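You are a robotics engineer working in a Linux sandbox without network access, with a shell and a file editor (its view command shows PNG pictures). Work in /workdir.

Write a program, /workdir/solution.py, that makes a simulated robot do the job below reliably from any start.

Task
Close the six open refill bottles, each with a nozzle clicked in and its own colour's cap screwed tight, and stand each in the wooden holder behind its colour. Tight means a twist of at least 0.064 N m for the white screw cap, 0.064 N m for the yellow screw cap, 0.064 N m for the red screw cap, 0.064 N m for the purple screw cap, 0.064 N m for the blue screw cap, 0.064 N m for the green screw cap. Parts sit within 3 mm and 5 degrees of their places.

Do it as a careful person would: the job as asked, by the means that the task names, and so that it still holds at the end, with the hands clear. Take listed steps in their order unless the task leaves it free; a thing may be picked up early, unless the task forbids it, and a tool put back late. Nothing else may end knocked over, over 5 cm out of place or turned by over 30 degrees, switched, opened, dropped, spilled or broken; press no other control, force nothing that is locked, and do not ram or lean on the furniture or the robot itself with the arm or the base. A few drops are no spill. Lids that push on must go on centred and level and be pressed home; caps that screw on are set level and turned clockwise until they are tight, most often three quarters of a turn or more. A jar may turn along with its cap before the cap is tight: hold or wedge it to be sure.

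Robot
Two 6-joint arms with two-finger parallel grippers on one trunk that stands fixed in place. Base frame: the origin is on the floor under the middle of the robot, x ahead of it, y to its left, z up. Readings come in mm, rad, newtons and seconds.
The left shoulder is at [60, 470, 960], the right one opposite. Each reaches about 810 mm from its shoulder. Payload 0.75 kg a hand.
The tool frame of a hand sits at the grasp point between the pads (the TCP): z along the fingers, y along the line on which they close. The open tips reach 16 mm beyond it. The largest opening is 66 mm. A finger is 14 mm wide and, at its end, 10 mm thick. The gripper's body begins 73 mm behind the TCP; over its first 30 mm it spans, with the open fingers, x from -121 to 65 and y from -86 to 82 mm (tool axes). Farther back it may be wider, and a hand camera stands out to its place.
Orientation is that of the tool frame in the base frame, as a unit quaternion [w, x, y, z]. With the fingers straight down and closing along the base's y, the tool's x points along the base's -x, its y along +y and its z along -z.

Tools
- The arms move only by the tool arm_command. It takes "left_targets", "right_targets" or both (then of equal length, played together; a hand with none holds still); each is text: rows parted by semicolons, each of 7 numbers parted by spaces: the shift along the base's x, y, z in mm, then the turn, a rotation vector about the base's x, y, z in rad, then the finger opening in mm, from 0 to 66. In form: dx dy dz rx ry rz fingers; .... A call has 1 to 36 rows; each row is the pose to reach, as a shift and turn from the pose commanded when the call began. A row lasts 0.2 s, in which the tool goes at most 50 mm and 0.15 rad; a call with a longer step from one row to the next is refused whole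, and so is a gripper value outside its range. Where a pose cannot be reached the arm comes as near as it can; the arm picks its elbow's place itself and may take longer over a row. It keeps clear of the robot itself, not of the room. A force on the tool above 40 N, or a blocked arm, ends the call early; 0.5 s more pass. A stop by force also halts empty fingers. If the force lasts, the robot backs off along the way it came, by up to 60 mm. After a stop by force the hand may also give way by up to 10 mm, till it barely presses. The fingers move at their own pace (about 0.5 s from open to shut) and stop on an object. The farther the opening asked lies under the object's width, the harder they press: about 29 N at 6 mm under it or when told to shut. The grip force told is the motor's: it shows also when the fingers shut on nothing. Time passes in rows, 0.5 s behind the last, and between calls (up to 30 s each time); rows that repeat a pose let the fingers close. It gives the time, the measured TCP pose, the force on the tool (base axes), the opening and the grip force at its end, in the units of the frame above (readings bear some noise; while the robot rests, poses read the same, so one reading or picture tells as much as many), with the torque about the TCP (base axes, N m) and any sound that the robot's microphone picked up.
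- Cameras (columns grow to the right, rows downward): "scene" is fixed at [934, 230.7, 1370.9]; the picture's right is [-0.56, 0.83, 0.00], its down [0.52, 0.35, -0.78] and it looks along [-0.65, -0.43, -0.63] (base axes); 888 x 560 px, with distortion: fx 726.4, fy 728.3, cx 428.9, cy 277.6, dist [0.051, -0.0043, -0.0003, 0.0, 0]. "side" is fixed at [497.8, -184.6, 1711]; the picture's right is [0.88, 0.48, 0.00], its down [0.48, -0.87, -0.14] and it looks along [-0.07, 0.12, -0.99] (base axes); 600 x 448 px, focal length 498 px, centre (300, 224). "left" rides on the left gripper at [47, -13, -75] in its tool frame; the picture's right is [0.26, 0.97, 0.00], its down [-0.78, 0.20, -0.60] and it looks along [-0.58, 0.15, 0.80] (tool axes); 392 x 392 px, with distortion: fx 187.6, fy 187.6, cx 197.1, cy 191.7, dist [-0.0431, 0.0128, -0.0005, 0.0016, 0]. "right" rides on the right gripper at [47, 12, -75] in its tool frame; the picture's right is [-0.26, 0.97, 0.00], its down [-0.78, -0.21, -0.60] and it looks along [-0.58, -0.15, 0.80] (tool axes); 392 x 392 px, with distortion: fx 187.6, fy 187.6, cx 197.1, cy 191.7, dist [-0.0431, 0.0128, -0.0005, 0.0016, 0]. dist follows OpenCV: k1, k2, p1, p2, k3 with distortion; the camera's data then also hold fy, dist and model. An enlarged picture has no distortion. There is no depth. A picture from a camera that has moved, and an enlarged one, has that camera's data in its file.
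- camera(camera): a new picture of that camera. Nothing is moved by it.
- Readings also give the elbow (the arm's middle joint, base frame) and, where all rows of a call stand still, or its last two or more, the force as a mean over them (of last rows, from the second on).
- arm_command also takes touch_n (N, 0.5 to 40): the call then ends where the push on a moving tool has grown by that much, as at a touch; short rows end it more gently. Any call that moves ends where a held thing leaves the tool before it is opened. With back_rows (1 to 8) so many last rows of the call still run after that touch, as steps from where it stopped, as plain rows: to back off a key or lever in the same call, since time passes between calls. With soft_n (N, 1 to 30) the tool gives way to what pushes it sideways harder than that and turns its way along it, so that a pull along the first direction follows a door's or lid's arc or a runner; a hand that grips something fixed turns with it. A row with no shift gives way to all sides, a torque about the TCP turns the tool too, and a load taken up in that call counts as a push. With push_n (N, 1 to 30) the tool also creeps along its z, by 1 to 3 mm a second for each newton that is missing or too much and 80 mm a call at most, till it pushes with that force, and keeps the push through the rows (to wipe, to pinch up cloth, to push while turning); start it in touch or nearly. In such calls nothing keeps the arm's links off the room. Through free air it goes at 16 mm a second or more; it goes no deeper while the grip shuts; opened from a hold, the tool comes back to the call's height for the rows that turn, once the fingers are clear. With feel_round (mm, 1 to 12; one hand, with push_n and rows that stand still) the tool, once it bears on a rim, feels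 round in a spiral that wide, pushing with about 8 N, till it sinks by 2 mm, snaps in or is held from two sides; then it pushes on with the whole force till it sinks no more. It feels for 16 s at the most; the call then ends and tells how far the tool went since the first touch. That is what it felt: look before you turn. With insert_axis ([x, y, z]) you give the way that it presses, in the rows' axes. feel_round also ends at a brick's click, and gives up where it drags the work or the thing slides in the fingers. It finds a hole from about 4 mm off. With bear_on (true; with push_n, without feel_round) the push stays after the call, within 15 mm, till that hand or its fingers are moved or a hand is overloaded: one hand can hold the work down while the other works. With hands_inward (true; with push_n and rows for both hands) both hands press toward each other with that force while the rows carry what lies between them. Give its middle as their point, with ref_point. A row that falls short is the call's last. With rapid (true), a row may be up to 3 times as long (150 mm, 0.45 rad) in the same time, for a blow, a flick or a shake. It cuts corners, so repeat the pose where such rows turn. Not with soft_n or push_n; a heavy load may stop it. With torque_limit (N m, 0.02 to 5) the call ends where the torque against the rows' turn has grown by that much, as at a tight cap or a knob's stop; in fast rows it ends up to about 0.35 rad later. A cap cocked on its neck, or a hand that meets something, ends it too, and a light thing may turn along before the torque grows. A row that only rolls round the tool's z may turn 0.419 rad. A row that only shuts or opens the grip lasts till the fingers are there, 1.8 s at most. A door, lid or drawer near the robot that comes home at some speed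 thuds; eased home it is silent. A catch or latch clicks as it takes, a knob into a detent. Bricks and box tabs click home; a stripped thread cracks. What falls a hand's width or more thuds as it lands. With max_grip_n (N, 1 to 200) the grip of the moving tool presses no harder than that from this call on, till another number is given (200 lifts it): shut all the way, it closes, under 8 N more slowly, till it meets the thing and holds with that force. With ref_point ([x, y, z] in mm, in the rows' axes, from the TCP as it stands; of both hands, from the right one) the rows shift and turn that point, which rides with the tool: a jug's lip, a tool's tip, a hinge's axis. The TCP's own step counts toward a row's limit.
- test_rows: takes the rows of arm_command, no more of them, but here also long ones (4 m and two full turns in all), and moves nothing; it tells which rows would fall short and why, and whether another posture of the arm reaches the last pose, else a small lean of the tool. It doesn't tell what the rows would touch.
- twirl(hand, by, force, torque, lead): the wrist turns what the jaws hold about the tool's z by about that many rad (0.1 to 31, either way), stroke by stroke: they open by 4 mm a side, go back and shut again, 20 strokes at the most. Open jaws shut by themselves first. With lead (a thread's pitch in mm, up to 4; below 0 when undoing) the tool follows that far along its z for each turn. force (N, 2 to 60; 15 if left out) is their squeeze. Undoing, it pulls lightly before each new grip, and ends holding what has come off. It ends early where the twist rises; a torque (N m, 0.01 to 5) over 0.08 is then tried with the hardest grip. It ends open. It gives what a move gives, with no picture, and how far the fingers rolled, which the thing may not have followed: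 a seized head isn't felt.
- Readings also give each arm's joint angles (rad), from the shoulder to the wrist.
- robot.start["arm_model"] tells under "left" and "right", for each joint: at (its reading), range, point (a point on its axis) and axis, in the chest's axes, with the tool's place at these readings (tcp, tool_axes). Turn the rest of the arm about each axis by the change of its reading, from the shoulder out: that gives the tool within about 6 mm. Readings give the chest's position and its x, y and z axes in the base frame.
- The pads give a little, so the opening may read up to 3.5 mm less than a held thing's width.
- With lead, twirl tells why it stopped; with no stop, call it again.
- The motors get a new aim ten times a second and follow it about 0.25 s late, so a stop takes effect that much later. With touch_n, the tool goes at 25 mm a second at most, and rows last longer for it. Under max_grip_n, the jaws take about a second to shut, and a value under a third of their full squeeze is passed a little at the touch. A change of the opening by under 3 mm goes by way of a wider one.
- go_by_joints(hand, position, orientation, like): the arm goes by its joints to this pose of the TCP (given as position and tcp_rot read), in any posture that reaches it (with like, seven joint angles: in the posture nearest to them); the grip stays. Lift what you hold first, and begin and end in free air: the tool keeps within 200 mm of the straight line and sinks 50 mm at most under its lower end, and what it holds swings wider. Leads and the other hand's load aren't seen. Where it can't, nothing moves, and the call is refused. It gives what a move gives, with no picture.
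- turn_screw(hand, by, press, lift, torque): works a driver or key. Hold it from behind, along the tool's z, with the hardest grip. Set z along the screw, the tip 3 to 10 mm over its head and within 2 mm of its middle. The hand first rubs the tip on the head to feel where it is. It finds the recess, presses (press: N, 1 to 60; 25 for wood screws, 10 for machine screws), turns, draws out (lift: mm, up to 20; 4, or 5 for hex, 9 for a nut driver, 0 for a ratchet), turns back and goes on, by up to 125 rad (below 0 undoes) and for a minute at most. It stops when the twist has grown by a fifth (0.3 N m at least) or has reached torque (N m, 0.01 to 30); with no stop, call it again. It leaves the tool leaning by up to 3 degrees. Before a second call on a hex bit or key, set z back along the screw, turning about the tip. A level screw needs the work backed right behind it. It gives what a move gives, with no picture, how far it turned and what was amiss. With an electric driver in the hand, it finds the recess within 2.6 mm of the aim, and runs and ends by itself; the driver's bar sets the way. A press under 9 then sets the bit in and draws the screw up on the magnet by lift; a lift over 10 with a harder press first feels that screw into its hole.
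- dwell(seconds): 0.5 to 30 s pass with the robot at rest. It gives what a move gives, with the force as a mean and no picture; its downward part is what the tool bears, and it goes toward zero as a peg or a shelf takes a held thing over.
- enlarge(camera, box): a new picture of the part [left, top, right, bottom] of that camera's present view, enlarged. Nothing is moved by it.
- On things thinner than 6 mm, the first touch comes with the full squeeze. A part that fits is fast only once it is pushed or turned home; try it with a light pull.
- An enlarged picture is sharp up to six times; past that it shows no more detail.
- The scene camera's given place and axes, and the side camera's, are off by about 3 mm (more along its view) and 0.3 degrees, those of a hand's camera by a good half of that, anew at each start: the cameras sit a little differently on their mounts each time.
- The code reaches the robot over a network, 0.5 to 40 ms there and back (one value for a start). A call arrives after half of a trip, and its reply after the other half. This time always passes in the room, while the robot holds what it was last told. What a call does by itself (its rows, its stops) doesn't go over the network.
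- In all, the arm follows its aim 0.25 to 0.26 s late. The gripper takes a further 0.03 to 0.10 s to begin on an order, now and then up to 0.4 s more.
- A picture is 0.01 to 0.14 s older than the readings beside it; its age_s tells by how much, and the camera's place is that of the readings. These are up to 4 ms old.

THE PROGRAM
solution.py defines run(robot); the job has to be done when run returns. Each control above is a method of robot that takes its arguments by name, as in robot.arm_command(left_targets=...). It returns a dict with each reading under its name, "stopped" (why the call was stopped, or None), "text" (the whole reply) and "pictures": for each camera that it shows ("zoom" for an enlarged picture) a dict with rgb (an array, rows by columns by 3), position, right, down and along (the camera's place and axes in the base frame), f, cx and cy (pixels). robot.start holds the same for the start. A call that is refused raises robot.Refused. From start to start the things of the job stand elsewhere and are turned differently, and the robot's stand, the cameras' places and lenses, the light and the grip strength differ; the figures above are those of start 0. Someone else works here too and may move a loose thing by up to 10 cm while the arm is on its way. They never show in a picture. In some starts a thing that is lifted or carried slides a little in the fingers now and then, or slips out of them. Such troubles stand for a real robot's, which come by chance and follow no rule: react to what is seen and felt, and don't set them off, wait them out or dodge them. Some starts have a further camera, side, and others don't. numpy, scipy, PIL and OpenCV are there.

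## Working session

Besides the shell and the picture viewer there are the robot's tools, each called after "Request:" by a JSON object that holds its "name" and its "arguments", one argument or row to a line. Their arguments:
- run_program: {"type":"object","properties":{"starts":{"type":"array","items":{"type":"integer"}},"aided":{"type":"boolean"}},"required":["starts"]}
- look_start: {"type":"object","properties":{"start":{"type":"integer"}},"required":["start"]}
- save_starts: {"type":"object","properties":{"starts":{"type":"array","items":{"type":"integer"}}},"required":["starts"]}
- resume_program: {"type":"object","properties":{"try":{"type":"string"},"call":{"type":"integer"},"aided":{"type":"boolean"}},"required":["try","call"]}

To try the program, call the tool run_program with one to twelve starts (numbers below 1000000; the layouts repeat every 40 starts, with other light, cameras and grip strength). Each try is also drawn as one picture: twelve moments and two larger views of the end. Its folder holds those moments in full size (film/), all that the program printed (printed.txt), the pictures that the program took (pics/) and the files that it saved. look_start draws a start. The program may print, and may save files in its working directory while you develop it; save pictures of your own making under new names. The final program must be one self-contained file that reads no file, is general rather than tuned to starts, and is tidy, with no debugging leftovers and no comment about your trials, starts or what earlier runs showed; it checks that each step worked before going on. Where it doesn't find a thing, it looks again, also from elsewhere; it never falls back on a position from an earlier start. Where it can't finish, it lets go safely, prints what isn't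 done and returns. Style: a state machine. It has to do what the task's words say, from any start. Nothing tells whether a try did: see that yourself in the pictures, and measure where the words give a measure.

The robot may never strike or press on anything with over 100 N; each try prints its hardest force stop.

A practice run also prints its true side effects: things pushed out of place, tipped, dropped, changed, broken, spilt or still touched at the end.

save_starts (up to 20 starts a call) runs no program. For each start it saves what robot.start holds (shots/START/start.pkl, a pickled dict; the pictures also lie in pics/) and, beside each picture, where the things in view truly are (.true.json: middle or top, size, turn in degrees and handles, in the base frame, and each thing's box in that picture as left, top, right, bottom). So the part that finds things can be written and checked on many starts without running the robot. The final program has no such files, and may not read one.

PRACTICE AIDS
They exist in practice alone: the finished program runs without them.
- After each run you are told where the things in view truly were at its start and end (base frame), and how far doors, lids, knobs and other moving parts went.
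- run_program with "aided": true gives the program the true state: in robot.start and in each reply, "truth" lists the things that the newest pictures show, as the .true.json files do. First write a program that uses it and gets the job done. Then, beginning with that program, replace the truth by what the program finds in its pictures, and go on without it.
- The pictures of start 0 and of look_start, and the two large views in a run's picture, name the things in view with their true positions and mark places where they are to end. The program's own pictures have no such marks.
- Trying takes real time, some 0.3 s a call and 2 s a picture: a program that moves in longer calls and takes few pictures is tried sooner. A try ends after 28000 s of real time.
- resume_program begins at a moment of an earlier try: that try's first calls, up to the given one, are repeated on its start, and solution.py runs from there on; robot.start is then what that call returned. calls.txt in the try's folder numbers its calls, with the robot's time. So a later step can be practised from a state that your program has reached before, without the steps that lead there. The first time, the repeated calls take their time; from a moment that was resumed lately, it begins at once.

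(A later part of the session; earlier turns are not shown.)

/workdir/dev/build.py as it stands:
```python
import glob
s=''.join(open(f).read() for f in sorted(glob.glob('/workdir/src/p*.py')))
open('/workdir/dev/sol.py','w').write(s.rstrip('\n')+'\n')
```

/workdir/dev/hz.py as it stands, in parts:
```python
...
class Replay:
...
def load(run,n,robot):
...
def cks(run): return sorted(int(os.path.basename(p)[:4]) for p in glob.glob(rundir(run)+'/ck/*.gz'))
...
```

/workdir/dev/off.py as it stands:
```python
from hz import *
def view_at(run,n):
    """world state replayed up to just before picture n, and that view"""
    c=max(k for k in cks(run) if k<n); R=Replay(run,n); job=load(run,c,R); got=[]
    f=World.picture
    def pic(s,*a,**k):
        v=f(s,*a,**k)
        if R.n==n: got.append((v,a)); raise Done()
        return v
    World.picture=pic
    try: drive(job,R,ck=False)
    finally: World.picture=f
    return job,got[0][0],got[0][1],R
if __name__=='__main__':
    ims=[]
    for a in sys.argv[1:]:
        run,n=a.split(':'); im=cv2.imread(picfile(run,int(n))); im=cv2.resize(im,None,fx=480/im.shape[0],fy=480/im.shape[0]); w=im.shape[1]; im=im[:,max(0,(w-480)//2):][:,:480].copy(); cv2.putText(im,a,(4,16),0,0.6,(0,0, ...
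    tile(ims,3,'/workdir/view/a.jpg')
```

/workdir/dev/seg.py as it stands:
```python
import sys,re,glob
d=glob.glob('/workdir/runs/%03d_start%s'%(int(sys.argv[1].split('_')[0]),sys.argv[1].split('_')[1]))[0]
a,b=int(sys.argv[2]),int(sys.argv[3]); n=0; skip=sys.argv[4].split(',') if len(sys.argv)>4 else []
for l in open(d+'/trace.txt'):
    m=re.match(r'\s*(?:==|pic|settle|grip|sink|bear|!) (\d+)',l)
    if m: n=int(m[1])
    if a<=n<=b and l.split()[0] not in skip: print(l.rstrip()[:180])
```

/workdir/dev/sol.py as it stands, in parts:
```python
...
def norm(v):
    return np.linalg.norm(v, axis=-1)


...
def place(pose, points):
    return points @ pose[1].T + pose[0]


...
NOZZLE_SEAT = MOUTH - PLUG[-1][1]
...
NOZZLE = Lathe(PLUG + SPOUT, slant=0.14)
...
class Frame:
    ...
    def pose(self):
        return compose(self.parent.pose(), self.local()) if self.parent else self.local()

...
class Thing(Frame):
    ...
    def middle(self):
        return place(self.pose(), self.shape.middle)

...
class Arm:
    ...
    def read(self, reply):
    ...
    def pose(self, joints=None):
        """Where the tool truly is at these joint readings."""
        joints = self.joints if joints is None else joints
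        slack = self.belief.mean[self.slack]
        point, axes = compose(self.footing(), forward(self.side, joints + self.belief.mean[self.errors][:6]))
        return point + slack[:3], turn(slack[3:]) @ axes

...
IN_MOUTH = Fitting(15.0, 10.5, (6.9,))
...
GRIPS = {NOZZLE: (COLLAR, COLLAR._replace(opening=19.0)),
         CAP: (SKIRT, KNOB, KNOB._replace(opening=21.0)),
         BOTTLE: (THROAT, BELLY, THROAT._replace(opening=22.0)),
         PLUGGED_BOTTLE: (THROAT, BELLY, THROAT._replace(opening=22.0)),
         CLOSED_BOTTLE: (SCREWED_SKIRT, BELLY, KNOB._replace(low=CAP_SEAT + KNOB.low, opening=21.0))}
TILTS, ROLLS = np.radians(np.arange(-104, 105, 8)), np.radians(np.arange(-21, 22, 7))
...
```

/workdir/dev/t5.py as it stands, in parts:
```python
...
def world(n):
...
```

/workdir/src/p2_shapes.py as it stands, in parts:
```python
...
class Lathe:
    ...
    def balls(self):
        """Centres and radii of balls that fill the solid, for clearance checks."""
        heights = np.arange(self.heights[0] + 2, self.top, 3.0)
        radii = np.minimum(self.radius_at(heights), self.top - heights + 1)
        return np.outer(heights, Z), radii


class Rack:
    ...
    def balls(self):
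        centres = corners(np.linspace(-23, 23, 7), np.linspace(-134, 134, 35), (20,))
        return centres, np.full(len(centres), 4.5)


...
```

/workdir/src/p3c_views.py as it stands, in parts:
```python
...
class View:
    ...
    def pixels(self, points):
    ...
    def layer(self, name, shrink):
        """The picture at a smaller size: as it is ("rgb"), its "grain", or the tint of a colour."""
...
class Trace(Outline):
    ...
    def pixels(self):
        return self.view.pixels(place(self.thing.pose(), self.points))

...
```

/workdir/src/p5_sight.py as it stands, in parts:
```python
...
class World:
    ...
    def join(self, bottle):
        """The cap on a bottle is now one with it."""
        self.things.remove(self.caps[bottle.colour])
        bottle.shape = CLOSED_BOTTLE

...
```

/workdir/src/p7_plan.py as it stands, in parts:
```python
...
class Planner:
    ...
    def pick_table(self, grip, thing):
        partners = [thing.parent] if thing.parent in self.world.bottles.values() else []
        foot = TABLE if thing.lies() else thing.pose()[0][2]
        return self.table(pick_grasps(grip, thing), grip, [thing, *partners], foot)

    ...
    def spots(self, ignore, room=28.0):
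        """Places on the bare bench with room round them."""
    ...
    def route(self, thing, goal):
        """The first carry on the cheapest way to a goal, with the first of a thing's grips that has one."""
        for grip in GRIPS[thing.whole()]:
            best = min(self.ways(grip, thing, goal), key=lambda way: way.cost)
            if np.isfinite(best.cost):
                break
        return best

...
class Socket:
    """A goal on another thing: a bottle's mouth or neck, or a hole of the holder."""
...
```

View /workdir/view/a.jpg

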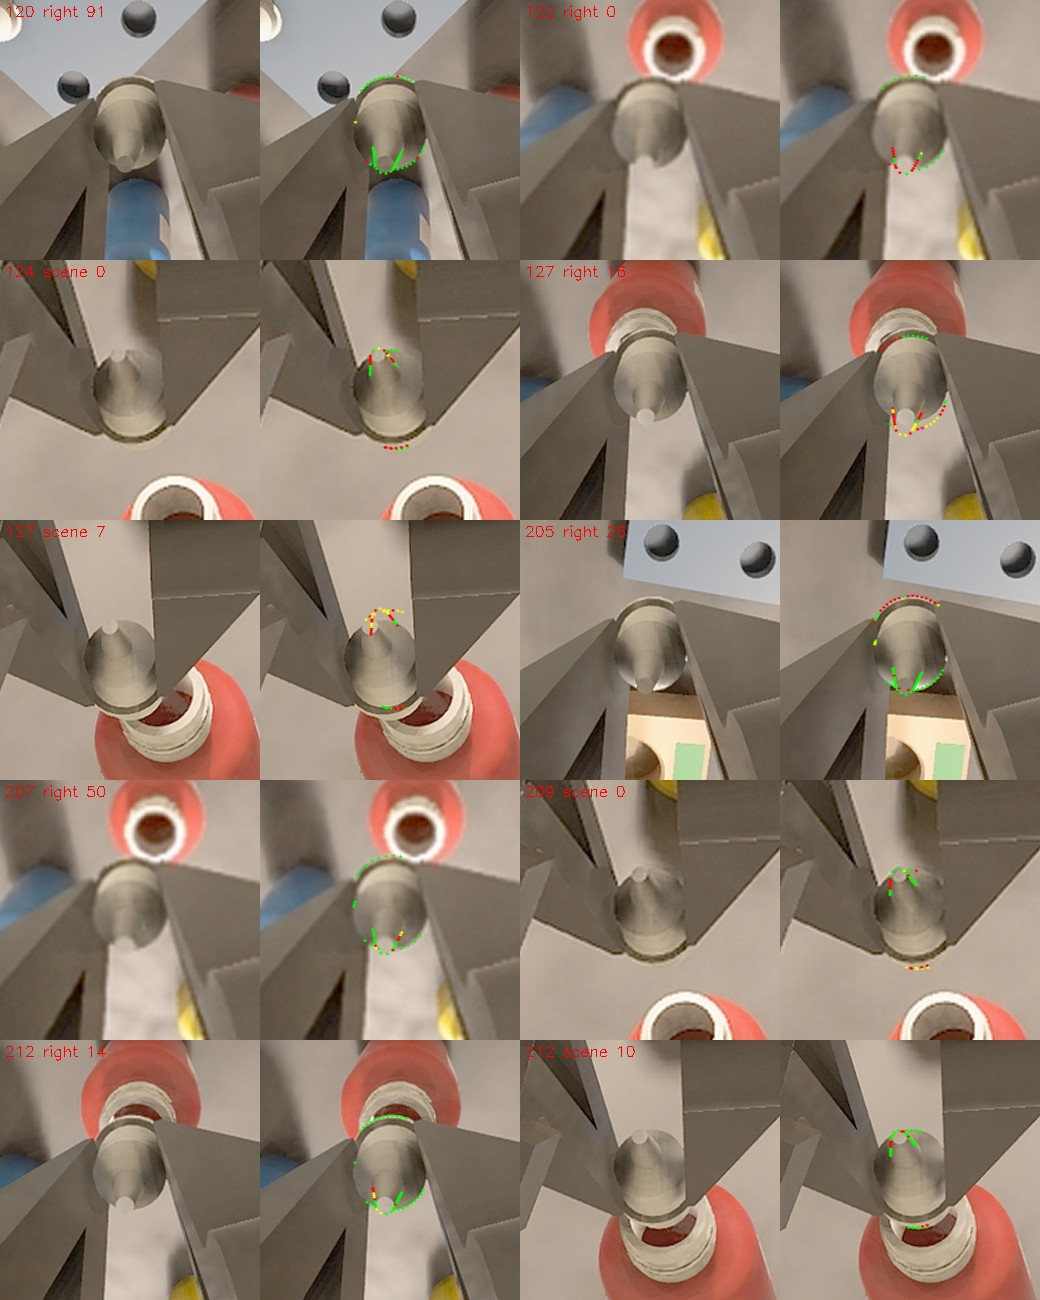

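```bash
cd /workdir/dev; cat > /tmp/t7.py <<'EOF'
import sys,re; sys.path.insert(0,'/workdir/dev')
import glob,collections
for d in sorted(glob.glob('/workdir/runs/04[03]_start*')):
    L=open(d+'/trace.txt').read().split('\n'); out=[]; cur=None
    for i,l in enumerate(L):
        if l.startswith('  put nozzle to') and 'None' not in l: cur=[]; out.append(cur)
        elif l.startswith('==') : cur=None
        elif cur is not None:
            if 'snap' in l: cur.append('S'+L[i+1].split()[0][0]+(L[i+1].split()[3] if 'bear' in L[i+1] else ''))
            if l.startswith('   sink'): cur.append('+' if 'True' in l else '-')
            if l.startswith('   grip'): cur.append('G')
    print(d[-12:],' | '.join(''.join(c) for c in out))
EOF
python3 /tmp/t7.py; python3 seg.py 043_149 84 96 | cut -c1-170
```

```text
040_start133 -Sb14G | -Sb14G | +Sb14G | +Sb14G | +Sb14G | -Sb17G
040_start134 +Sb17G | +Sb17G | +Sb17G | +Sb14G | +Sb17G | +Sb17G
040_start135 +Sb17G | +Sb11G | +Sb14G
040_start137 -Sb20G | +Sb20G | +Sb17G | +Sb17G | +Sb17G | +Sb17G
040_start139 +Sb17G | +Sb14G | -Sb14G | -Sb14G | +Sb14G | +Sb14G
040_start140 +Sb14G | +Sb14G | +Sb17G | +Sb14G | +Sb17G | +Sb14G
040_start142 +Sb14G | -Sb14G | +Sb17G | -Sb14G | +Sb17G | -Sb17G
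040_start143 -Sb14G | +Sb17G | +Sb14G | +Sb14G | +Sb14G | +Sb14G
040_start144 +Sb14G | +Sb14G | +Sb14G | +Sb17G | -Sb14G | +Sb14G
040_start146 +Sb17G | +Sb14G |  | +Sb17G | +Sb14G
040_start147 -Sb17G | +Sb14G | +Sb14G | +Sb17G |  |  | -Sb14G | +Sb14G
040_start148 -Sb14G | +Sb17G | +Sb14G | +Sb14G | +Sb17G | +Sb17G
043_start143 +Sb14G | +Sb14G | +Sb17G | +Sb14G | +Sb17G | -Sb14G
043_start146 +Sb14G | +Sb17G |  |  | +G |  | +Sb20G | -Sb14G | +Sb17G
043_start147 -G |  | 
043_start149 +Sb14G | G | +Sb14G | +Sb17G | +Sb17G | +Sb17G | +Sb14G
043_start150 +Sb14G | +Sb14G | +Sb14G | +Sb14G | +Sb14G | +Sb14G
043_start151 +Sb11G | -Sb14G | +Sb14G | +Sb14G | -Sb14G | +Sb14G
043_start153 +Sb17G | +Sb11G | +Sb17G | +Sb17G | +Sb14G | +Sb14G
043_start154 +Sb17G | +Sb14G | +Sb17G | +Sb14G | +Sb17G | +Sb14G
043_start155 -Sb14G | +Sb17G | +Sb17G | +Sb14G | +Sb17G | +Sb14G
043_start157 +Sb17G | +Sb14G | +Sb14G | +Sb17G | +Sb14G | +Sb17G
043_start158 +Sb14G | +Sb14G | +Sb14G | +Sb20G | +Sb17G | +Sb14G
043_start159 +Sb17G | +Sb14G | +Sb17G | -Sb14G | +Sb14G | +Sb17G
    pic 85 scene f2381 H72~ rB84 bB72 wB83 yC68 pC60 N76 N75 N77 N77 N75
    pic 87 right f698 N88 N67~ N88
   peer N:[-0.9 0.7 -0.3]t0/0
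   settle 88 [-0.08  0.18 -1.17] [-0.    0.21  0.05] fz 0.5
    pic 89 right f567 N91 N86~ N79
   peer N:[-0.9 0.7 -0.3]t0/0
   settle 89 [ 0.1   0.28 -1.28] [-0.01  0.23  0.06] fz 0.5
   grip 90 0 w 10.6 30.8
   bear 91 F 0 off [ 0.12 -0.01  0.01] lean 0.2 f [-1.8  0.6  4.4] mz 0.0 w 10.6 q5 2.14
   bear 92 F 0 off [ 0.32 -0.13  0.61] lean 0.3 f [-2.3 -0.6 -0.8] mz 0.01 w 10.6 q5 2.14
== 93 deliver ('yellow', 'nozzle') t=149 real=421 cpu=71
  put nozzle to yellow bottle [380. -49. 812.]
   grip 95 30.0 w 29.8 0.0
PRINT Trouble: the nozzle slipped out of the fingers.
== 95 recover ('yellow', 'nozzle') t=152 real=424 cpu=71
== 95 search ('yellow', 'nozzle') t=152 real=424 cpu=71
```

```bash
cd /workdir/dev; python3 seg.py 043_146 158 178 pic| cut -c1-170; grep -n "^==\|PRINT\|  take\|  put" ../runs/043_start149/trace.txt | cut -c1-150 | awk -F'== ' '{print}' | sed -n 14,24p;  python3 seg.py 043_149 455 760 pic,bear,settle | cut -c1-150 | head -90
```

```text
   peer N:[2.8 1.4 4.8]t1/0 rB:[4.8 -0.1 0.1]t0/0 local [ 0.64 -0.25 28.65] [ 7.64 -0.66]
   settle 161 [ 0.12  1.09 -0.3 ] [ 0.11  0.08 -0.13] fz -2.1
   peer N:[1.6 3.1 5.0]t1/0 rB:[4.8 -0.1 0.1]t0/0 local [ 1.16 -0.12 30.16] [ 7.51 -0.91]
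   settle 165 [-0.52  0.15  0.48] [-0.12 -0.08 -0.22] fz 0.6
   sink 166 6.9 True [-0.3   0.78  3.18] f [0.  0.2 1.7]
   bear 167 F 5 off [0.05 0.99 2.78] lean 0.2 f [-0.8  1.1  6.6] mz 0.0 w 10.7 q5 -1.91
   bear 168 F 8 off [-0.09  0.89  2.66] lean 0.2 f [ 1.2 -0.1  8.2] mz -0.02 w 10.7 q5 -1.90
   bear 169 F 11 off [-0.11  0.78  2.78] lean 0.1 f [ 1.3  1.2 10.8] mz 0.02 w 10.7 q5 -1.92
   bear 170 F 14 off [-0.67  0.38  2.75] lean 0.1 f [ 0.2  0.8 11. ] mz 0.0 w 10.7 q5 -1.92
   bear 171 F 17 off [-0.44  0.4   2.58] lean 0.1 f [ 2.1  2.  15.3] mz 0.01 w 10.7 q5 -1.92
   bear 172 F 20 off [-0.71 -0.2   2.25] lean 0.1 f [ 1.2  1.1 17.9] mz -0.02 w 10.7 q5 -1.91
   bear 173 F 23 off [-1.27 -0.56  1.96] lean 0.4 f [ 1.4  1.9 19.1] mz -0.03 w 10.7 q5 -1.92
   bear 174 F 0 off [-1.38 -1.18  2.25] lean 0.4 f [-0.7  0.  10.1] mz 0.02 w 10.7 q5 -1.92
   bear 175 F 0 off [ 0.38 -1.4   2.73] lean 0.2 f [-1.3 -0.8  3.4] mz -0.02 w 10.7 q5 -1.91
   grip 176 30.0 w 29.9 0.1
92:== 95 recover ('yellow', 'nozzle') t=152 real=424 cpu=71
93:== 95 search ('yellow', 'nozzle') t=152 real=424 cpu=71
103:== 104 plan_nozzle ('yellow', 'nozzle') t=175 real=501 cpu=88
104:== 104 take ('yellow', 'nozzle') t=175 real=514 cpu=91
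105:  take nozzle right at [ 496. -341.  755.] tilt 0 q [0.26 0.61 1.66 0.06 0.88 2.2 ] cost 3.4
115:== 116 deliver ('yellow', 'nozzle') t=192 real=539 cpu=93
116:  put nozzle to yellow bottle [380. -49. 812.]
141:== 140 plan_nozzle ('red', 'nozzle') t=218 real=600 cpu=99
142:== 140 take ('red', 'nozzle') t=218 real=610 cpu=102
143:  take nozzle right at [ 493. -375.  755.] tilt 0 q [0.19 0.58 1.71 0.06 0.85 2.12] cost 3.4
154:== 153 deliver ('red', 'nozzle') t=245 real=645 cpu=105
   peer yC:[-0.7 -0.0 -0.4]t0/0 local [ 0.03 -0.03 62.29] [-0.29  0.01]
   peer yC:[-0.7 -0.0 -0.4]t0/0 local [ 0.03 -0.03 62.3 ] [-0.29 -0.01]
   grip 467 0 w 12.9 30.5
   grip 483 34.0 w 33.9 0.1
   peer yC:[-0.5 0.4 -0.1]t0/1 yB:[-0.4 0.5 -0.0]t0/0 local [ 0.02 -0.1  60.04] [0.02 0.52]
  stroke False h 60.04 rel yaw 316.0 mz [ 0.01  0.05  0.04  0.03  0.04 -0.01  0.04 -0.01  0.01  0.06]
== 486 plan_screwing ('yellow', 'screw') t=685 real=1608 cpu=256
== 486 screw ('yellow', 'screw') t=685 real=1608 cpu=256
  take yellow cap right at [380. -48. 810.] tilt 0 q [ 0.9   0.71  1.17  0.06  1.26 -2.61] cost 0.3
   peer yC:[-0.4 0.4 -0.2]t0/0 local [ 0.06 -0.06 60.05] [-0.22  0.27]
   peer yC:[-0.4 0.4 -0.1]t0/0 local [ 0.06 -0.06 60.01] [-0.26  0.2 ]
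   grip 497 0 w 13.0 31.0
   grip 511 34.0 w 34.2 0.0
   peer yC:[-0.3 -0.6 -0.9]t0/1 yB:[-0.2 -0.5 -0.0]t0/0 local [ 0.02 -0.07 57.79] [0.07 0.52]
  stroke False h 57.79 rel yaw 15.0 mz [ 0.03  0.02  0.04  0.03  0.06 -0.01  0.03  0.03 -0.01  0.04]
== 514 plan_screwing ('yellow', 'screw') t=722 real=1670 cpu=261
== 514 screw ('yellow', 'screw') t=722 real=1670 cpu=261
  take yellow cap right at [380. -48. 808.] tilt 0 q [ 0.9   0.71  1.17  0.06  1.25 -2.61] cost 0.3
   peer yC:[-0.2 -0.6 -0.9]t0/0 local [ 0.05 -0.02 57.77] [-0.22  0.17]
   peer yC:[-0.2 -0.6 -0.9]t0/0 local [ 0.05 -0.   57.78] [-0.22  0.14]
   grip 525 0 w 13.2 31.4
   grip 542 34.0 w 33.9 0.0
   peer yC:[-0.3 0.5 -0.6]t0/1 yB:[-0.4 0.4 -0.0]t0/0 local [ 0.09 -0.03 56.48] [-0.46 -0.28]
  stroke True h 56.48 rel yaw 255.0 mz [0.01 0.04 0.01 0.11 0.13 0.16 0.14 0.17 0.13]
== 545 plan_shelving ('yellow', 'shelve') t=762 real=1731 cpu=265
== 545 take ('yellow', 'shelve') t=762 real=1734 cpu=266
  take yellow bottle right at [383. -46. 750.] tilt 8 q [ 0.95  0.7   1.31 -0.07  1.05 -2.08] cost 0.1
   peer yB:[-0.3 0.4 -0.0]t0/0
   peer yB:[-0.3 0.4 -0.0]t0/0
   grip 556 0 w 24.2 31.0
== 556 deliver ('yellow', 'shelve') t=780 real=1757 cpu=269
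  put yellow bottle to holder [460. -31. 756.]
   peer yB:[-1.4 0.5 -1.3]t0/0 local [-6.62  0.18 73.28] [ 7.97 -0.24]
   peer yB:[-0.9 -0.3 -0.9]t0/0 local [-6.63  0.2  73.3 ] [ 7.97 -0.26]
   sink 574 15.0 True [ 0.33 -0.3  14.84] f [-1.2 -1.8  0.4]
   sink 575 2.5 True [1.07 0.91 0.86] f [-1.4 -2.3  6.6]
   grip 577 44.0 w 44.1 0.1
   peer yB:[-0.7 0.4 -0.3]t0/0 local [ 5.95 67.75  6.12] [-0.08 -0.09]
== 580 plan_nozzle ('green', 'nozzle') t=809 real=1823 cpu=276
== 580 take ('green', 'nozzle') t=809 real=1844 cpu=284
  take nozzle right at [ 462. -390.  771.] tilt 15 q [ 0.3   0.53  1.84 -0.25  0.89  0.28] cost 4.4
   peer N:[-0.3 0.4 0.1]t98/98
   peer N:[-0.4 0.4 -0.0]t98/98
   grip 595 0 w 14.1 3.7
   grip 596 0 w 13.4 29.6
== 596 deliver ('green', 'nozzle') t=836 real=1872 cpu=285
  put nozzle to None [342. -48. 750.]
   peer N:[-0.6 0.4 -1.8]t105/97 local [-12.13   0.12   9.46] [55.72 -1.23]
   sink 608 2.5 False [ -0.57 -12.43   9.22] f [-4.9 -6.3  9.9]
   sink 610 2.5 False [ -1.07 -12.36   9.48] f [-2.  -3.4  6.4]
   sink 612 2.5 False [ -0.56 -11.79   9.09] f [-2.4 -3.1  8.6]
   sink 614 2.5 False [ -1.52 -13.03   9.23] f [-4.  -5.7  8.6]
   sink 616 2.5 False [ -1.35 -12.37   9.02] f [-0.3 -0.4  4.1]
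   sink 618 2.5 True [ -1.82 -13.31   8.4 ] f [-2.6 -4.4 11.2]
   sink 619 -4.0 False [ -0.56 -12.11   7.52] f [ -8.2 -11.9  21.4]
   grip 621 30.0 w 30.3 0.0
   peer N:[-0.6 -0.5 -0.8]t98/97
== 624 plan_nozzle ('green', 'nozzle') t=867 real=1925 cpu=290
== 624 take ('green', 'nozzle') t=867 real=1954 cpu=298
  take nozzle right at [358. -57. 759.] tilt 14 q [ 1.04  0.79  1.36 -0.23  0.91 -0.27] cost 0.6
   peer N:[-0.3 -0.3 -0.2]t98/98
   peer N:[-0.3 -0.3 -0.2]t98/98
   grip 637 0 w 12.4 3.9
   grip 638 0 w 10.9 30.4
== 638 deliver ('green', 'nozzle') t=896 real=1982 cpu=300
  put nozzle to None [342. -48. 750.]
   peer N:[-1.3 1.3 -1.2]t100/100 local [22.5   0.17 12.41] [-56.71  -0.7 ]
   sink 650 2.5 False [17.26  2.66  9.15] f [-1.7 -1.4  7.2]
   sink 652 2.5 False [16.48  0.64  9.09] f [-2.4 -3.5  8. ]
   sink 654 2.5 False [15.28 -0.4   8.78] f [-2.8 -3.9  9.5]
   sink 656 2.5 False [16.1   0.62  8.88] f [-2.6 -2.7  7.6]
   sink 658 2.5 False [16.48  0.69  8.88] f [-1.4 -2.3 11. ]
   sink 660 2.5 False [15.53 -0.59  8.8 ] f [-4.2 -5.5 11.4]
   sink 662 2.5 False [16.26  0.22  8.81] f [-4.3 -7.3 10.4]
   sink 664 2.5 False [16.59  0.74  8.74] f [-1.1 -1.4 12. ]
   sink 666 2.5 False [16.17 -0.77  8.76] f [-3.2 -6.8 11.4]
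   sink 668 2.5 False [16.59 -0.16  8.76] f [-4.3 -7.8 11.7]
   sink 670 2.5 False [15.92 -0.06  8.63] f [-1.9 -1.9 10.5]
   sink 672 2.5 False [16.07 -1.11  8.47] f [-4.4 -4.9 15.6]
   sink 674 2.5 False [16.23 -0.57  8.68] f [-2.  -4.   7.8]
   sink 676 2.5 False [15.6   0.3   8.55] f [-3.3 -6.7  8.7]
   sink 678 2.5 False [16.96 -0.13  8.47] f [-3.4 -6.  17.3]
   sink 680 2.5 False [16.84 -0.01  8.59] f [-0.9  0.2 11.6]
   sink 682 2.5 False [15.32 -0.1   8.47] f [-5.1 -8.1 14.1]
   sink 684 2.5 False [14.7   0.2   8.47] f [-3.3 -4.5 14.8]
   sink 686 2.5 False [15.69  0.79  8.65] f [-2.9 -3.8  9.2]
   sink 688 2.5 False [17.19 -0.38  8.41] f [-3.2 -5.2  9.7]
PRINT Trouble: the nozzle does not go in.
== 689 recover ('green', 'nozzle') t=962 real=2079 cpu=308
== 690 deliver ('green', 'nozzle') t=963 real=2081 cpu=308
```

```bash
cd /workdir/dev; python3 seg.py 043_149 690 790 pic,bear,settle | cut -c1-150 | head -60; python3 seg.py 043_149 95 104 | cut -c1-250; python3 seg.py 043_155 455 500 bear,sink | cut -c1-150
```

```text
== 690 deliver ('green', 'nozzle') t=963 real=2081 cpu=308
  put nozzle to None [342. -48. 750.]
   peer N:[-0.7 0.4 0.2]t98/98 local [21.89  1.07 12.42] [-56.76  -4.46]
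   sink 701 2.5 True [15.23 -0.32  7.75] f [-2.4 -2.4  9.7]
   sink 702 -4.0 False [16.16  0.97  7.23] f [ -8.5 -11.5  23.3]
   grip 704 30.0 w 30.6 0.0
   peer N:[-1.9 -0.4 -1.4]t98/94
== 707 plan_nozzle ('green', 'nozzle') t=978 real=2112 cpu=312
== 707 take ('green', 'nozzle') t=978 real=2115 cpu=313
  take nozzle right at [341. -33. 759.] tilt 39 q [ 1.27  0.81  1.48 -0.78  0.99  1.87] cost 3.9
   peer N:[-1.7 -0.3 -0.8]t98/96
   peer N:[-1.7 -0.3 -0.8]t98/96
   grip 719 0 w 14.0 7.6
   grip 720 0 w 13.1 29.8
== 720 deliver ('green', 'nozzle') t=1000 real=2147 cpu=317
  put nozzle to green bottle [ 377. -152.  812.]
   peer N:[-1.7 -0.5 -0.7]t3/1 gB:[-1.5 0.2 0.1]t0/0 local [-11.15   0.38  21.34] [46.95  1.15]
   peer N:[-1.3 -0.1 -0.3]t3/0 gB:[-1.5 0.2 0.1]t0/0 local [-11.22   0.23  21.37] [46.9  1.5]
   sink 735 6.9 True [-0.41  0.8   5.85] f [-1.8 -1.1  5.5]
   ! 739 None ['heard: snap']
   grip 742 30.0 w 30.2 0.2
   peer gB:[-1.4 -0.0 0.1]t0/0
== 745 plan_cap ('red', 'cap') t=1026 real=2217 cpu=329
== 745 take ('red', 'cap') t=1026 real=2232 cpu=335
  take red cap right at [345.  11. 750.] tilt 0 q [ 1.03  0.94  1.03  0.06  1.16 -2.07] cost 0.1
   peer rC:[-1.5 -0.2 -0.3]t0/0
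   peer rC:[-1.5 -0.2 -0.3]t0/0
   grip 758 0 w 24.0 30.9
== 758 deliver ('red', 'cap') t=1051 real=2256 cpu=337
  put red cap to red bottle [ 400. -341.  812.]
   peer rC:[-1.8 0.4 0.3]t1/0 rB:[-1.0 -0.3 0.2]t0/0 local [ 3.29 -0.03 18.84] [ 0.68 -0.18]
   peer rC:[-1.7 0.2 -1.0]t1/0 rB:[-1.0 -0.3 0.2]t0/0 local [ 3.27 -0.01 18.92] [ 0.68 -0.21]
   sink 771 7.0 True [-0.22  0.2   2.04] f [1.3 0.  0.9]
   sink 772 2.8 True [-0.2  -0.72 -0.24] f [-0.6 -0.2  2.6]
   grip 773 44.0 w 43.9 0.0
   peer rC:[-1.1 0.0 0.1]t0/0 local [ 0.08  0.01 62.  ] [-0.23 -0.21]
== 776 plan_screwing ('red', 'screw') t=1070 real=2300 cpu=342
== 776 screw ('red', 'screw') t=1070 real=2300 cpu=342
  take red cap right at [ 399. -342.  812.] tilt 0 q [ 0.34  0.21  2.02  0.06  0.91 -2.55] cost 0.3
   peer rC:[-1.0 0.0 0.0]t0/0 local [ 0.05 -0.02 62.07] [-0.3  -0.15]
   peer rC:[-1.0 0.1 0.0]t0/0 local [ 0.04 -0.03 62.06] [-0.24 -0.16]
   grip 786 0 w 13.2 31.1
   grip 95 30.0 w 29.8 0.0
PRINT Trouble: the nozzle slipped out of the fingers.
== 95 recover ('yellow', 'nozzle') t=152 real=424 cpu=71
== 95 search ('yellow', 'nozzle') t=152 real=424 cpu=71
    pic 97 scene f2011 H72~ rB88 bB73 wB80 yC80 gC73 pC60 N74 N79 N75 N79
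    pic 97 scene f2011 H72~ rB88 bB73 wB80 yC80 gC71 pC59 N74 N77 N92 N79 N71
    pic 99 scene f4562 rB90 pC68 N83 N89 N82 N81 N76
    pic 101 right f777 rB81~ pC75 N79 N79 N75 N81
    pic 104 scene f4562 rB90 pC66 N83 N89 N84 N86 N75
    pic 104 side f3676 rB83 pC75 N88 N85 N79 N85 N96
  world H:[-1.0 0.1 0.0]t0/0w6 rB:[-1.0 0.1 0.1]t0/0w6 yB:[-0.6 0.0 -0.0]t0/0w5 gB:[-0.5 0.0 0.0]t0/0w7 bB:[-0.7 -0.4 0.2]t0/0w6 pB:[-0.8 0.4 -0.0]t0/0w7 wB:[-1.0 0.5 -0.0]t0/0w8 r
  arm left [-13.38 -11.68  11.7   -3.61 -17.7  -66.04] [ 1.8  -0.82 -1.25] mount [ 0.36 -0.21  0.28]
  arm right [ 24.92   4.26   4.29 -52.65   0.25 -34.38] [2.3  1.47 0.74] mount [-1.35  0.61  0.4 ]
== 104 plan_nozzle ('yellow', 'nozzle') t=175 real=501 cpu=88
== 104 take ('yellow', 'nozzle') t=175 real=514 cpu=91
  take nozzle right at [ 496. -341.  755.] tilt 0 q [0.26 0.61 1.66 0.06 0.88 2.2 ] cost 3.4
   grip 465 34.0 w 34.1 0.1
    pic 467 right f383 yB100~ gB87~ pB96~ yC0 gC42~ bC86~ wC76
    pic 467 right f383 yB100~ gB87~ pB96~ yC0 gC42~ bC83~ wC77
    pic 470 right f317 H71~ yB100~ gB83 pB98~ yC0 gC75~ bC84~ wC70
    pic 470 right f317 H71~ yB100~ gB83 pB98~ yC0 gC75~ bC84~ wC70
    pic 470 scene f3186 yB68~ gB76 pB78 gC83~ bC81~
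PRINT Trouble: the yellow cap does not show where it should be.
== 471 recover ('yellow', 'screw') t=579 real=1296 cpu=162
== 471 search ('yellow', 'screw') t=579 real=1296 cpu=162
    pic 473 scene f1984 H89~ yB47 gB75 pB79 wB79 rC74~ yC86 gC80 bC86 wC70
  world H:[1.3 3.5 0.1]t0/0w7 rB:[0.9 2.8 0.0]t0/0w10 yB:[1.3 3.2 0.0]t0/0w8 gB:[1.5 3.0 0.1]t0/0w7 bB:[1.3 3.1 0.1]t0/0w9 pB:[0.7 2.9 -0.0]t0/0w9 wB:
  arm left [-5.15  5.04  5.51 18.25 11.64 33.25] [ 3.25 -3.57  1.69] mount [ 0.98  1.01 -0.31]
  arm right [-17.85   0.61   4.22  67.77  -7.26 -54.77] [-1.07 -5.93 -0.16] mount [-1.87 -2.15  0.11]
== 473 plan_screwing ('yellow', 'screw') t=583 real=1305 cpu=163
== 473 screw ('yellow', 'screw') t=583 real=1305 cpu=163
  take yellow cap right at [286.  15. 806.] tilt 0 q [ 1.16  0.78  1.07 -0.07  1.3  -2.58] cost 0.2
    pic 475 right f188 yB96~ gB76 pB68 wB92~ yC64 bC85~ wC83~
    pic 477 scene f2239 yB85~ gB73 pB80 wB80 yC84 gC71 bC91 wC79~
    pic 479 right f578 yB92~ yC84 wC75~
   peer yC:[1.5 3.3 -0.6]t0/1 local [ 0.01 -0.07 56.54] [-0.6   0.07]
   settle 481 [-0.9   0.41 -0.18] [ 0.33 -0.1  -0.06] fz -0.5
    pic 482 right f494 yB94~ yC81 wC64~
   peer yC:[1.5 3.3 -0.6]t0/1 local [ 0.03 -0.06 56.54] [-0.51  0.04]
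   settle 485 [0.25 0.75 0.16] [0.03 0.06 0.22] fz -0.8
   grip 486 0 w 12.8 33.4
   grip 498 34.0 w 34.4 0.1
    pic 500 right f367 yB92~ pB65~ yC87 bC80~ wC68
   peer yC:[1.2 3.0 -0.6]t0/0 yB:[1.3 3.0 0.0]t0/0 local [ 0.05 -0.12 56.53] [0.07 0.25]
  stroke True h 56.53 rel yaw 152.0 mz [-0.02  0.03  0.    0.11  0.12  0.09  0.1   0.1   0.05  0.08  0.06  0.08  0.11  0.12  0.09]
== 500 plan_shelving ('yellow', 'shelve') t=616 real=1363 cpu=167
== 500 take ('yellow', 'shelve') t=616 real=1364 cpu=168
  take yellow bottle left at [290.  13. 750.] tilt 8 q [-1.17  0.69  1.33  0.14  1.11  1.45] cost 0.1
```

```bash
cd /workdir/dev; python3 hz.py 043_155 467 469 479 2>&1 | tail -3; python3 - <<'EOF'
import sys; sys.path.insert(0,'/workdir/dev')
from off import *
job,view,a,R=view_at('043_155',467)
c=job.world.caps['yellow']; p=view.pixels(c.middle()); print(p,view.cast)
rgb=view.layer('rgb',1); 
for d in (-35,-25,0,25,35):
    q=rgb[int(p[1]),int(p[0])+d]; print(view.rgb[int(p[1]),int(p[0])+d],q,cv2.cvtColor(q[None,None]/255,cv2.COLOR_RGB2HSV)[0,0])
EOF
```

```text
[197.78 215.61] [1.18 1.01 0.81]
[122 101  81] [103.31 100.21  99.54] [10.69  0.04  0.41]
[212 195 152] [176.3  190.44 182.52] [146.39   0.07   0.75]
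[255 253 194] [227.19 251.71 224.11] [113.31   0.11   0.99]
[254 252 193] [226.03 250.74 223.55] [114.53   0.11   0.98]
[255 253 192] [226.02 251.52 222.65] [113.     0.11   0.99]
```

View /workdir/view/a.jpg

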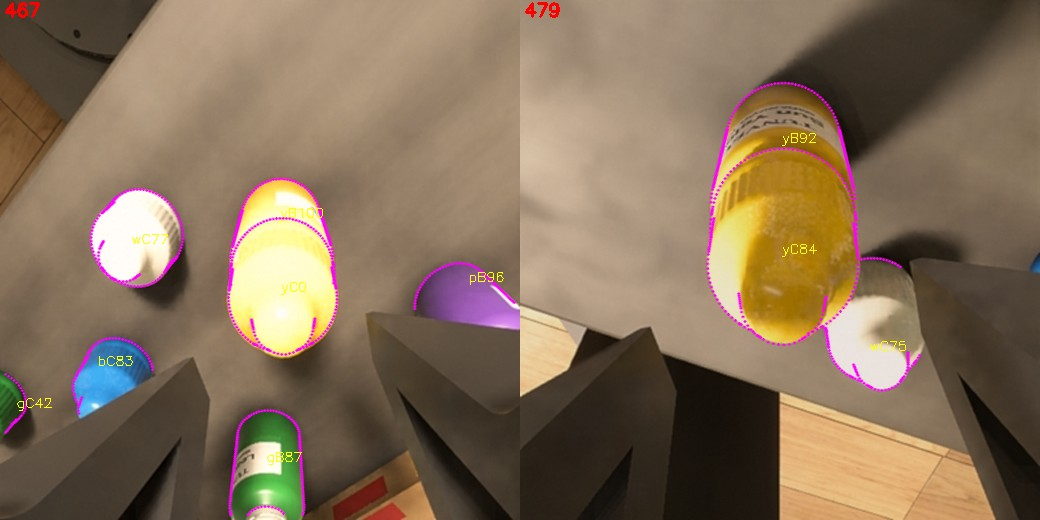

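```bash
cd /workdir/dev; cat > /tmp/t8.py <<'EOF'
import sys; sys.path.insert(0,'/workdir/dev')
from hz import *
n=cks('043_146')[-1]; print(n)
R=Replay('043_146'); job=load('043_146',n,R); W=job.world; P=job.planner
N=[t for t in W.things if t.kind=='nozzle'][0]; print(N.pose()[0],N.pose()[1][:,2],N.middle())
print(W.tray.min(0),W.tray.max(0)); c,r=N.shape.balls(); print((norm(place(N.pose(),c)[:,None]-W.tray)-4-r[:,None]).min(1))
for gap in (2.5,0,-2.5,-5,-7.5):
    P.gap=gap
    for g in GRIPS[NOZZLE]:
        t=P.pick_table(g,N); print(gap,g.opening,np.isfinite(t).sum(),t.min(),[int(np.degrees(TILTS[i])) for i in np.unique(np.argwhere(np.isfinite(t))[:,1])])
b=W.bottles['green']; goal=Socket(b,Z*NOZZLE_SEAT,IN_MOUTH)
for gap in (2.5,0,-2.5,-5):
    P.gap=gap; w=P.route(N,goal); print(gap,w.cost,len(P.spots([N])),len(P.spots([N],room=N.shape.extent+12)))
EOF
python3 /tmp/t8.py; python3 off.py 043_146:185 043_146:187 043_146:189
```

```text
1213
[ 509.56 -374.33  758.21] [-0.72  0.68 -0.14] [ 498.43 -363.9   756.08]
[ 480.92 -366.3   759.  ] [ 574.12 -258.54  759.  ]
[4.81 3.97 1.57 2.72 1.84 1.69 2.56 4.26 4.65 4.32]
2.5 30.0 0 inf []
2.5 19.0 0 inf []
0 30.0 0 inf []
0 19.0 0 inf []
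-2.5 30.0 0 inf []
-2.5 19.0 0 inf []
-5 30.0 8 13.131488451251316 [-104, -96, -88, -80, 80, 88, 96, 104]
-5 19.0 14 13.766961767251393 [-104, -96, -88, -80, -72, 72, 80, 88, 96, 104]
-7.5 30.0 30 13.131488451251316 [-104, -96, -88, -80, -72, -64, -56, -48, 64, 72, 80, 88, 96, 104]
-7.5 19.0 42 13.766961767251393 [-104, -96, -88, -80, -72, -64, -56, -48, 64, 72, 80, 88, 96, 104]
2.5 inf 28 27
0 inf 28 27
-2.5 inf 28 27
-5 24.352010268968577 28 27
```

View /workdir/view/a.jpg

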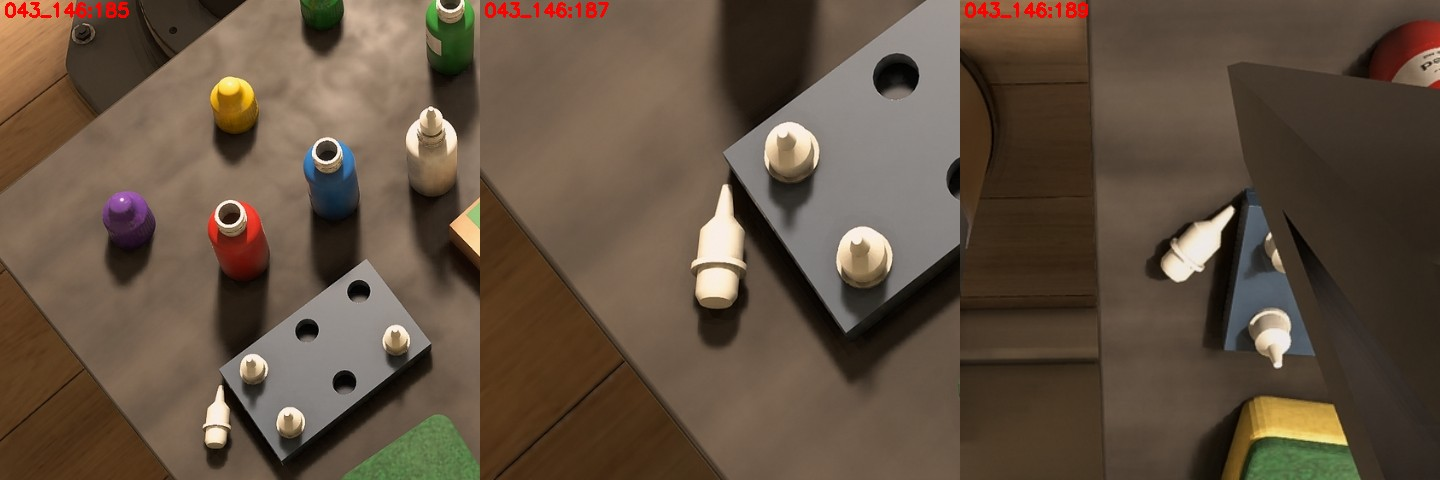

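```bash
cd /workdir; ls; wc -l src/*.py dev/sol.py; cat solution.py; cat dev/ed.py
```

```text
dev
pics
runs
shots
solution.py
src
start0
view
   181 src/p1_geometry.py
   151 src/p2_shapes.py
   158 src/p3_belief.py
   226 src/p3c_views.py
   186 src/p4_arm.py
   218 src/p5_sight.py
   239 src/p6_find.py
   331 src/p7_plan.py
   357 src/p8_hands.py
   337 src/p9_job.py
  2384 dev/sol.py
  4768 total
import sys; sys.path.insert(0,'/workdir/dev')
from hz import *
run=make(until=lambda job: job.failures.total()>9 or bool(job.lost),blind=True)
import glob
def sub(old,new,count=1):
    hits=[f for f in sorted(glob.glob('/workdir/src/p*.py')) if old in open(f).read()]
    assert len(hits)==1,(hits,old)
    s=open(hits[0]).read(); assert count==0 or s.count(old)==count,(s.count(old),old); open(hits[0],'w').write(s.replace(old,new))
def between(a,b,new):
    hits=[f for f in sorted(glob.glob('/workdir/src/p*.py')) if a in open(f).read()]
    assert len(hits)==1,(hits,a)
    s=open(hits[0]).read(); i=s.index(a); j=s.index(b,i+1) if b else len(s); open(hits[0],'w').write(s[:i]+new+s[j:])
def build(): exec(open('/workdir/dev/build.py').read())
```

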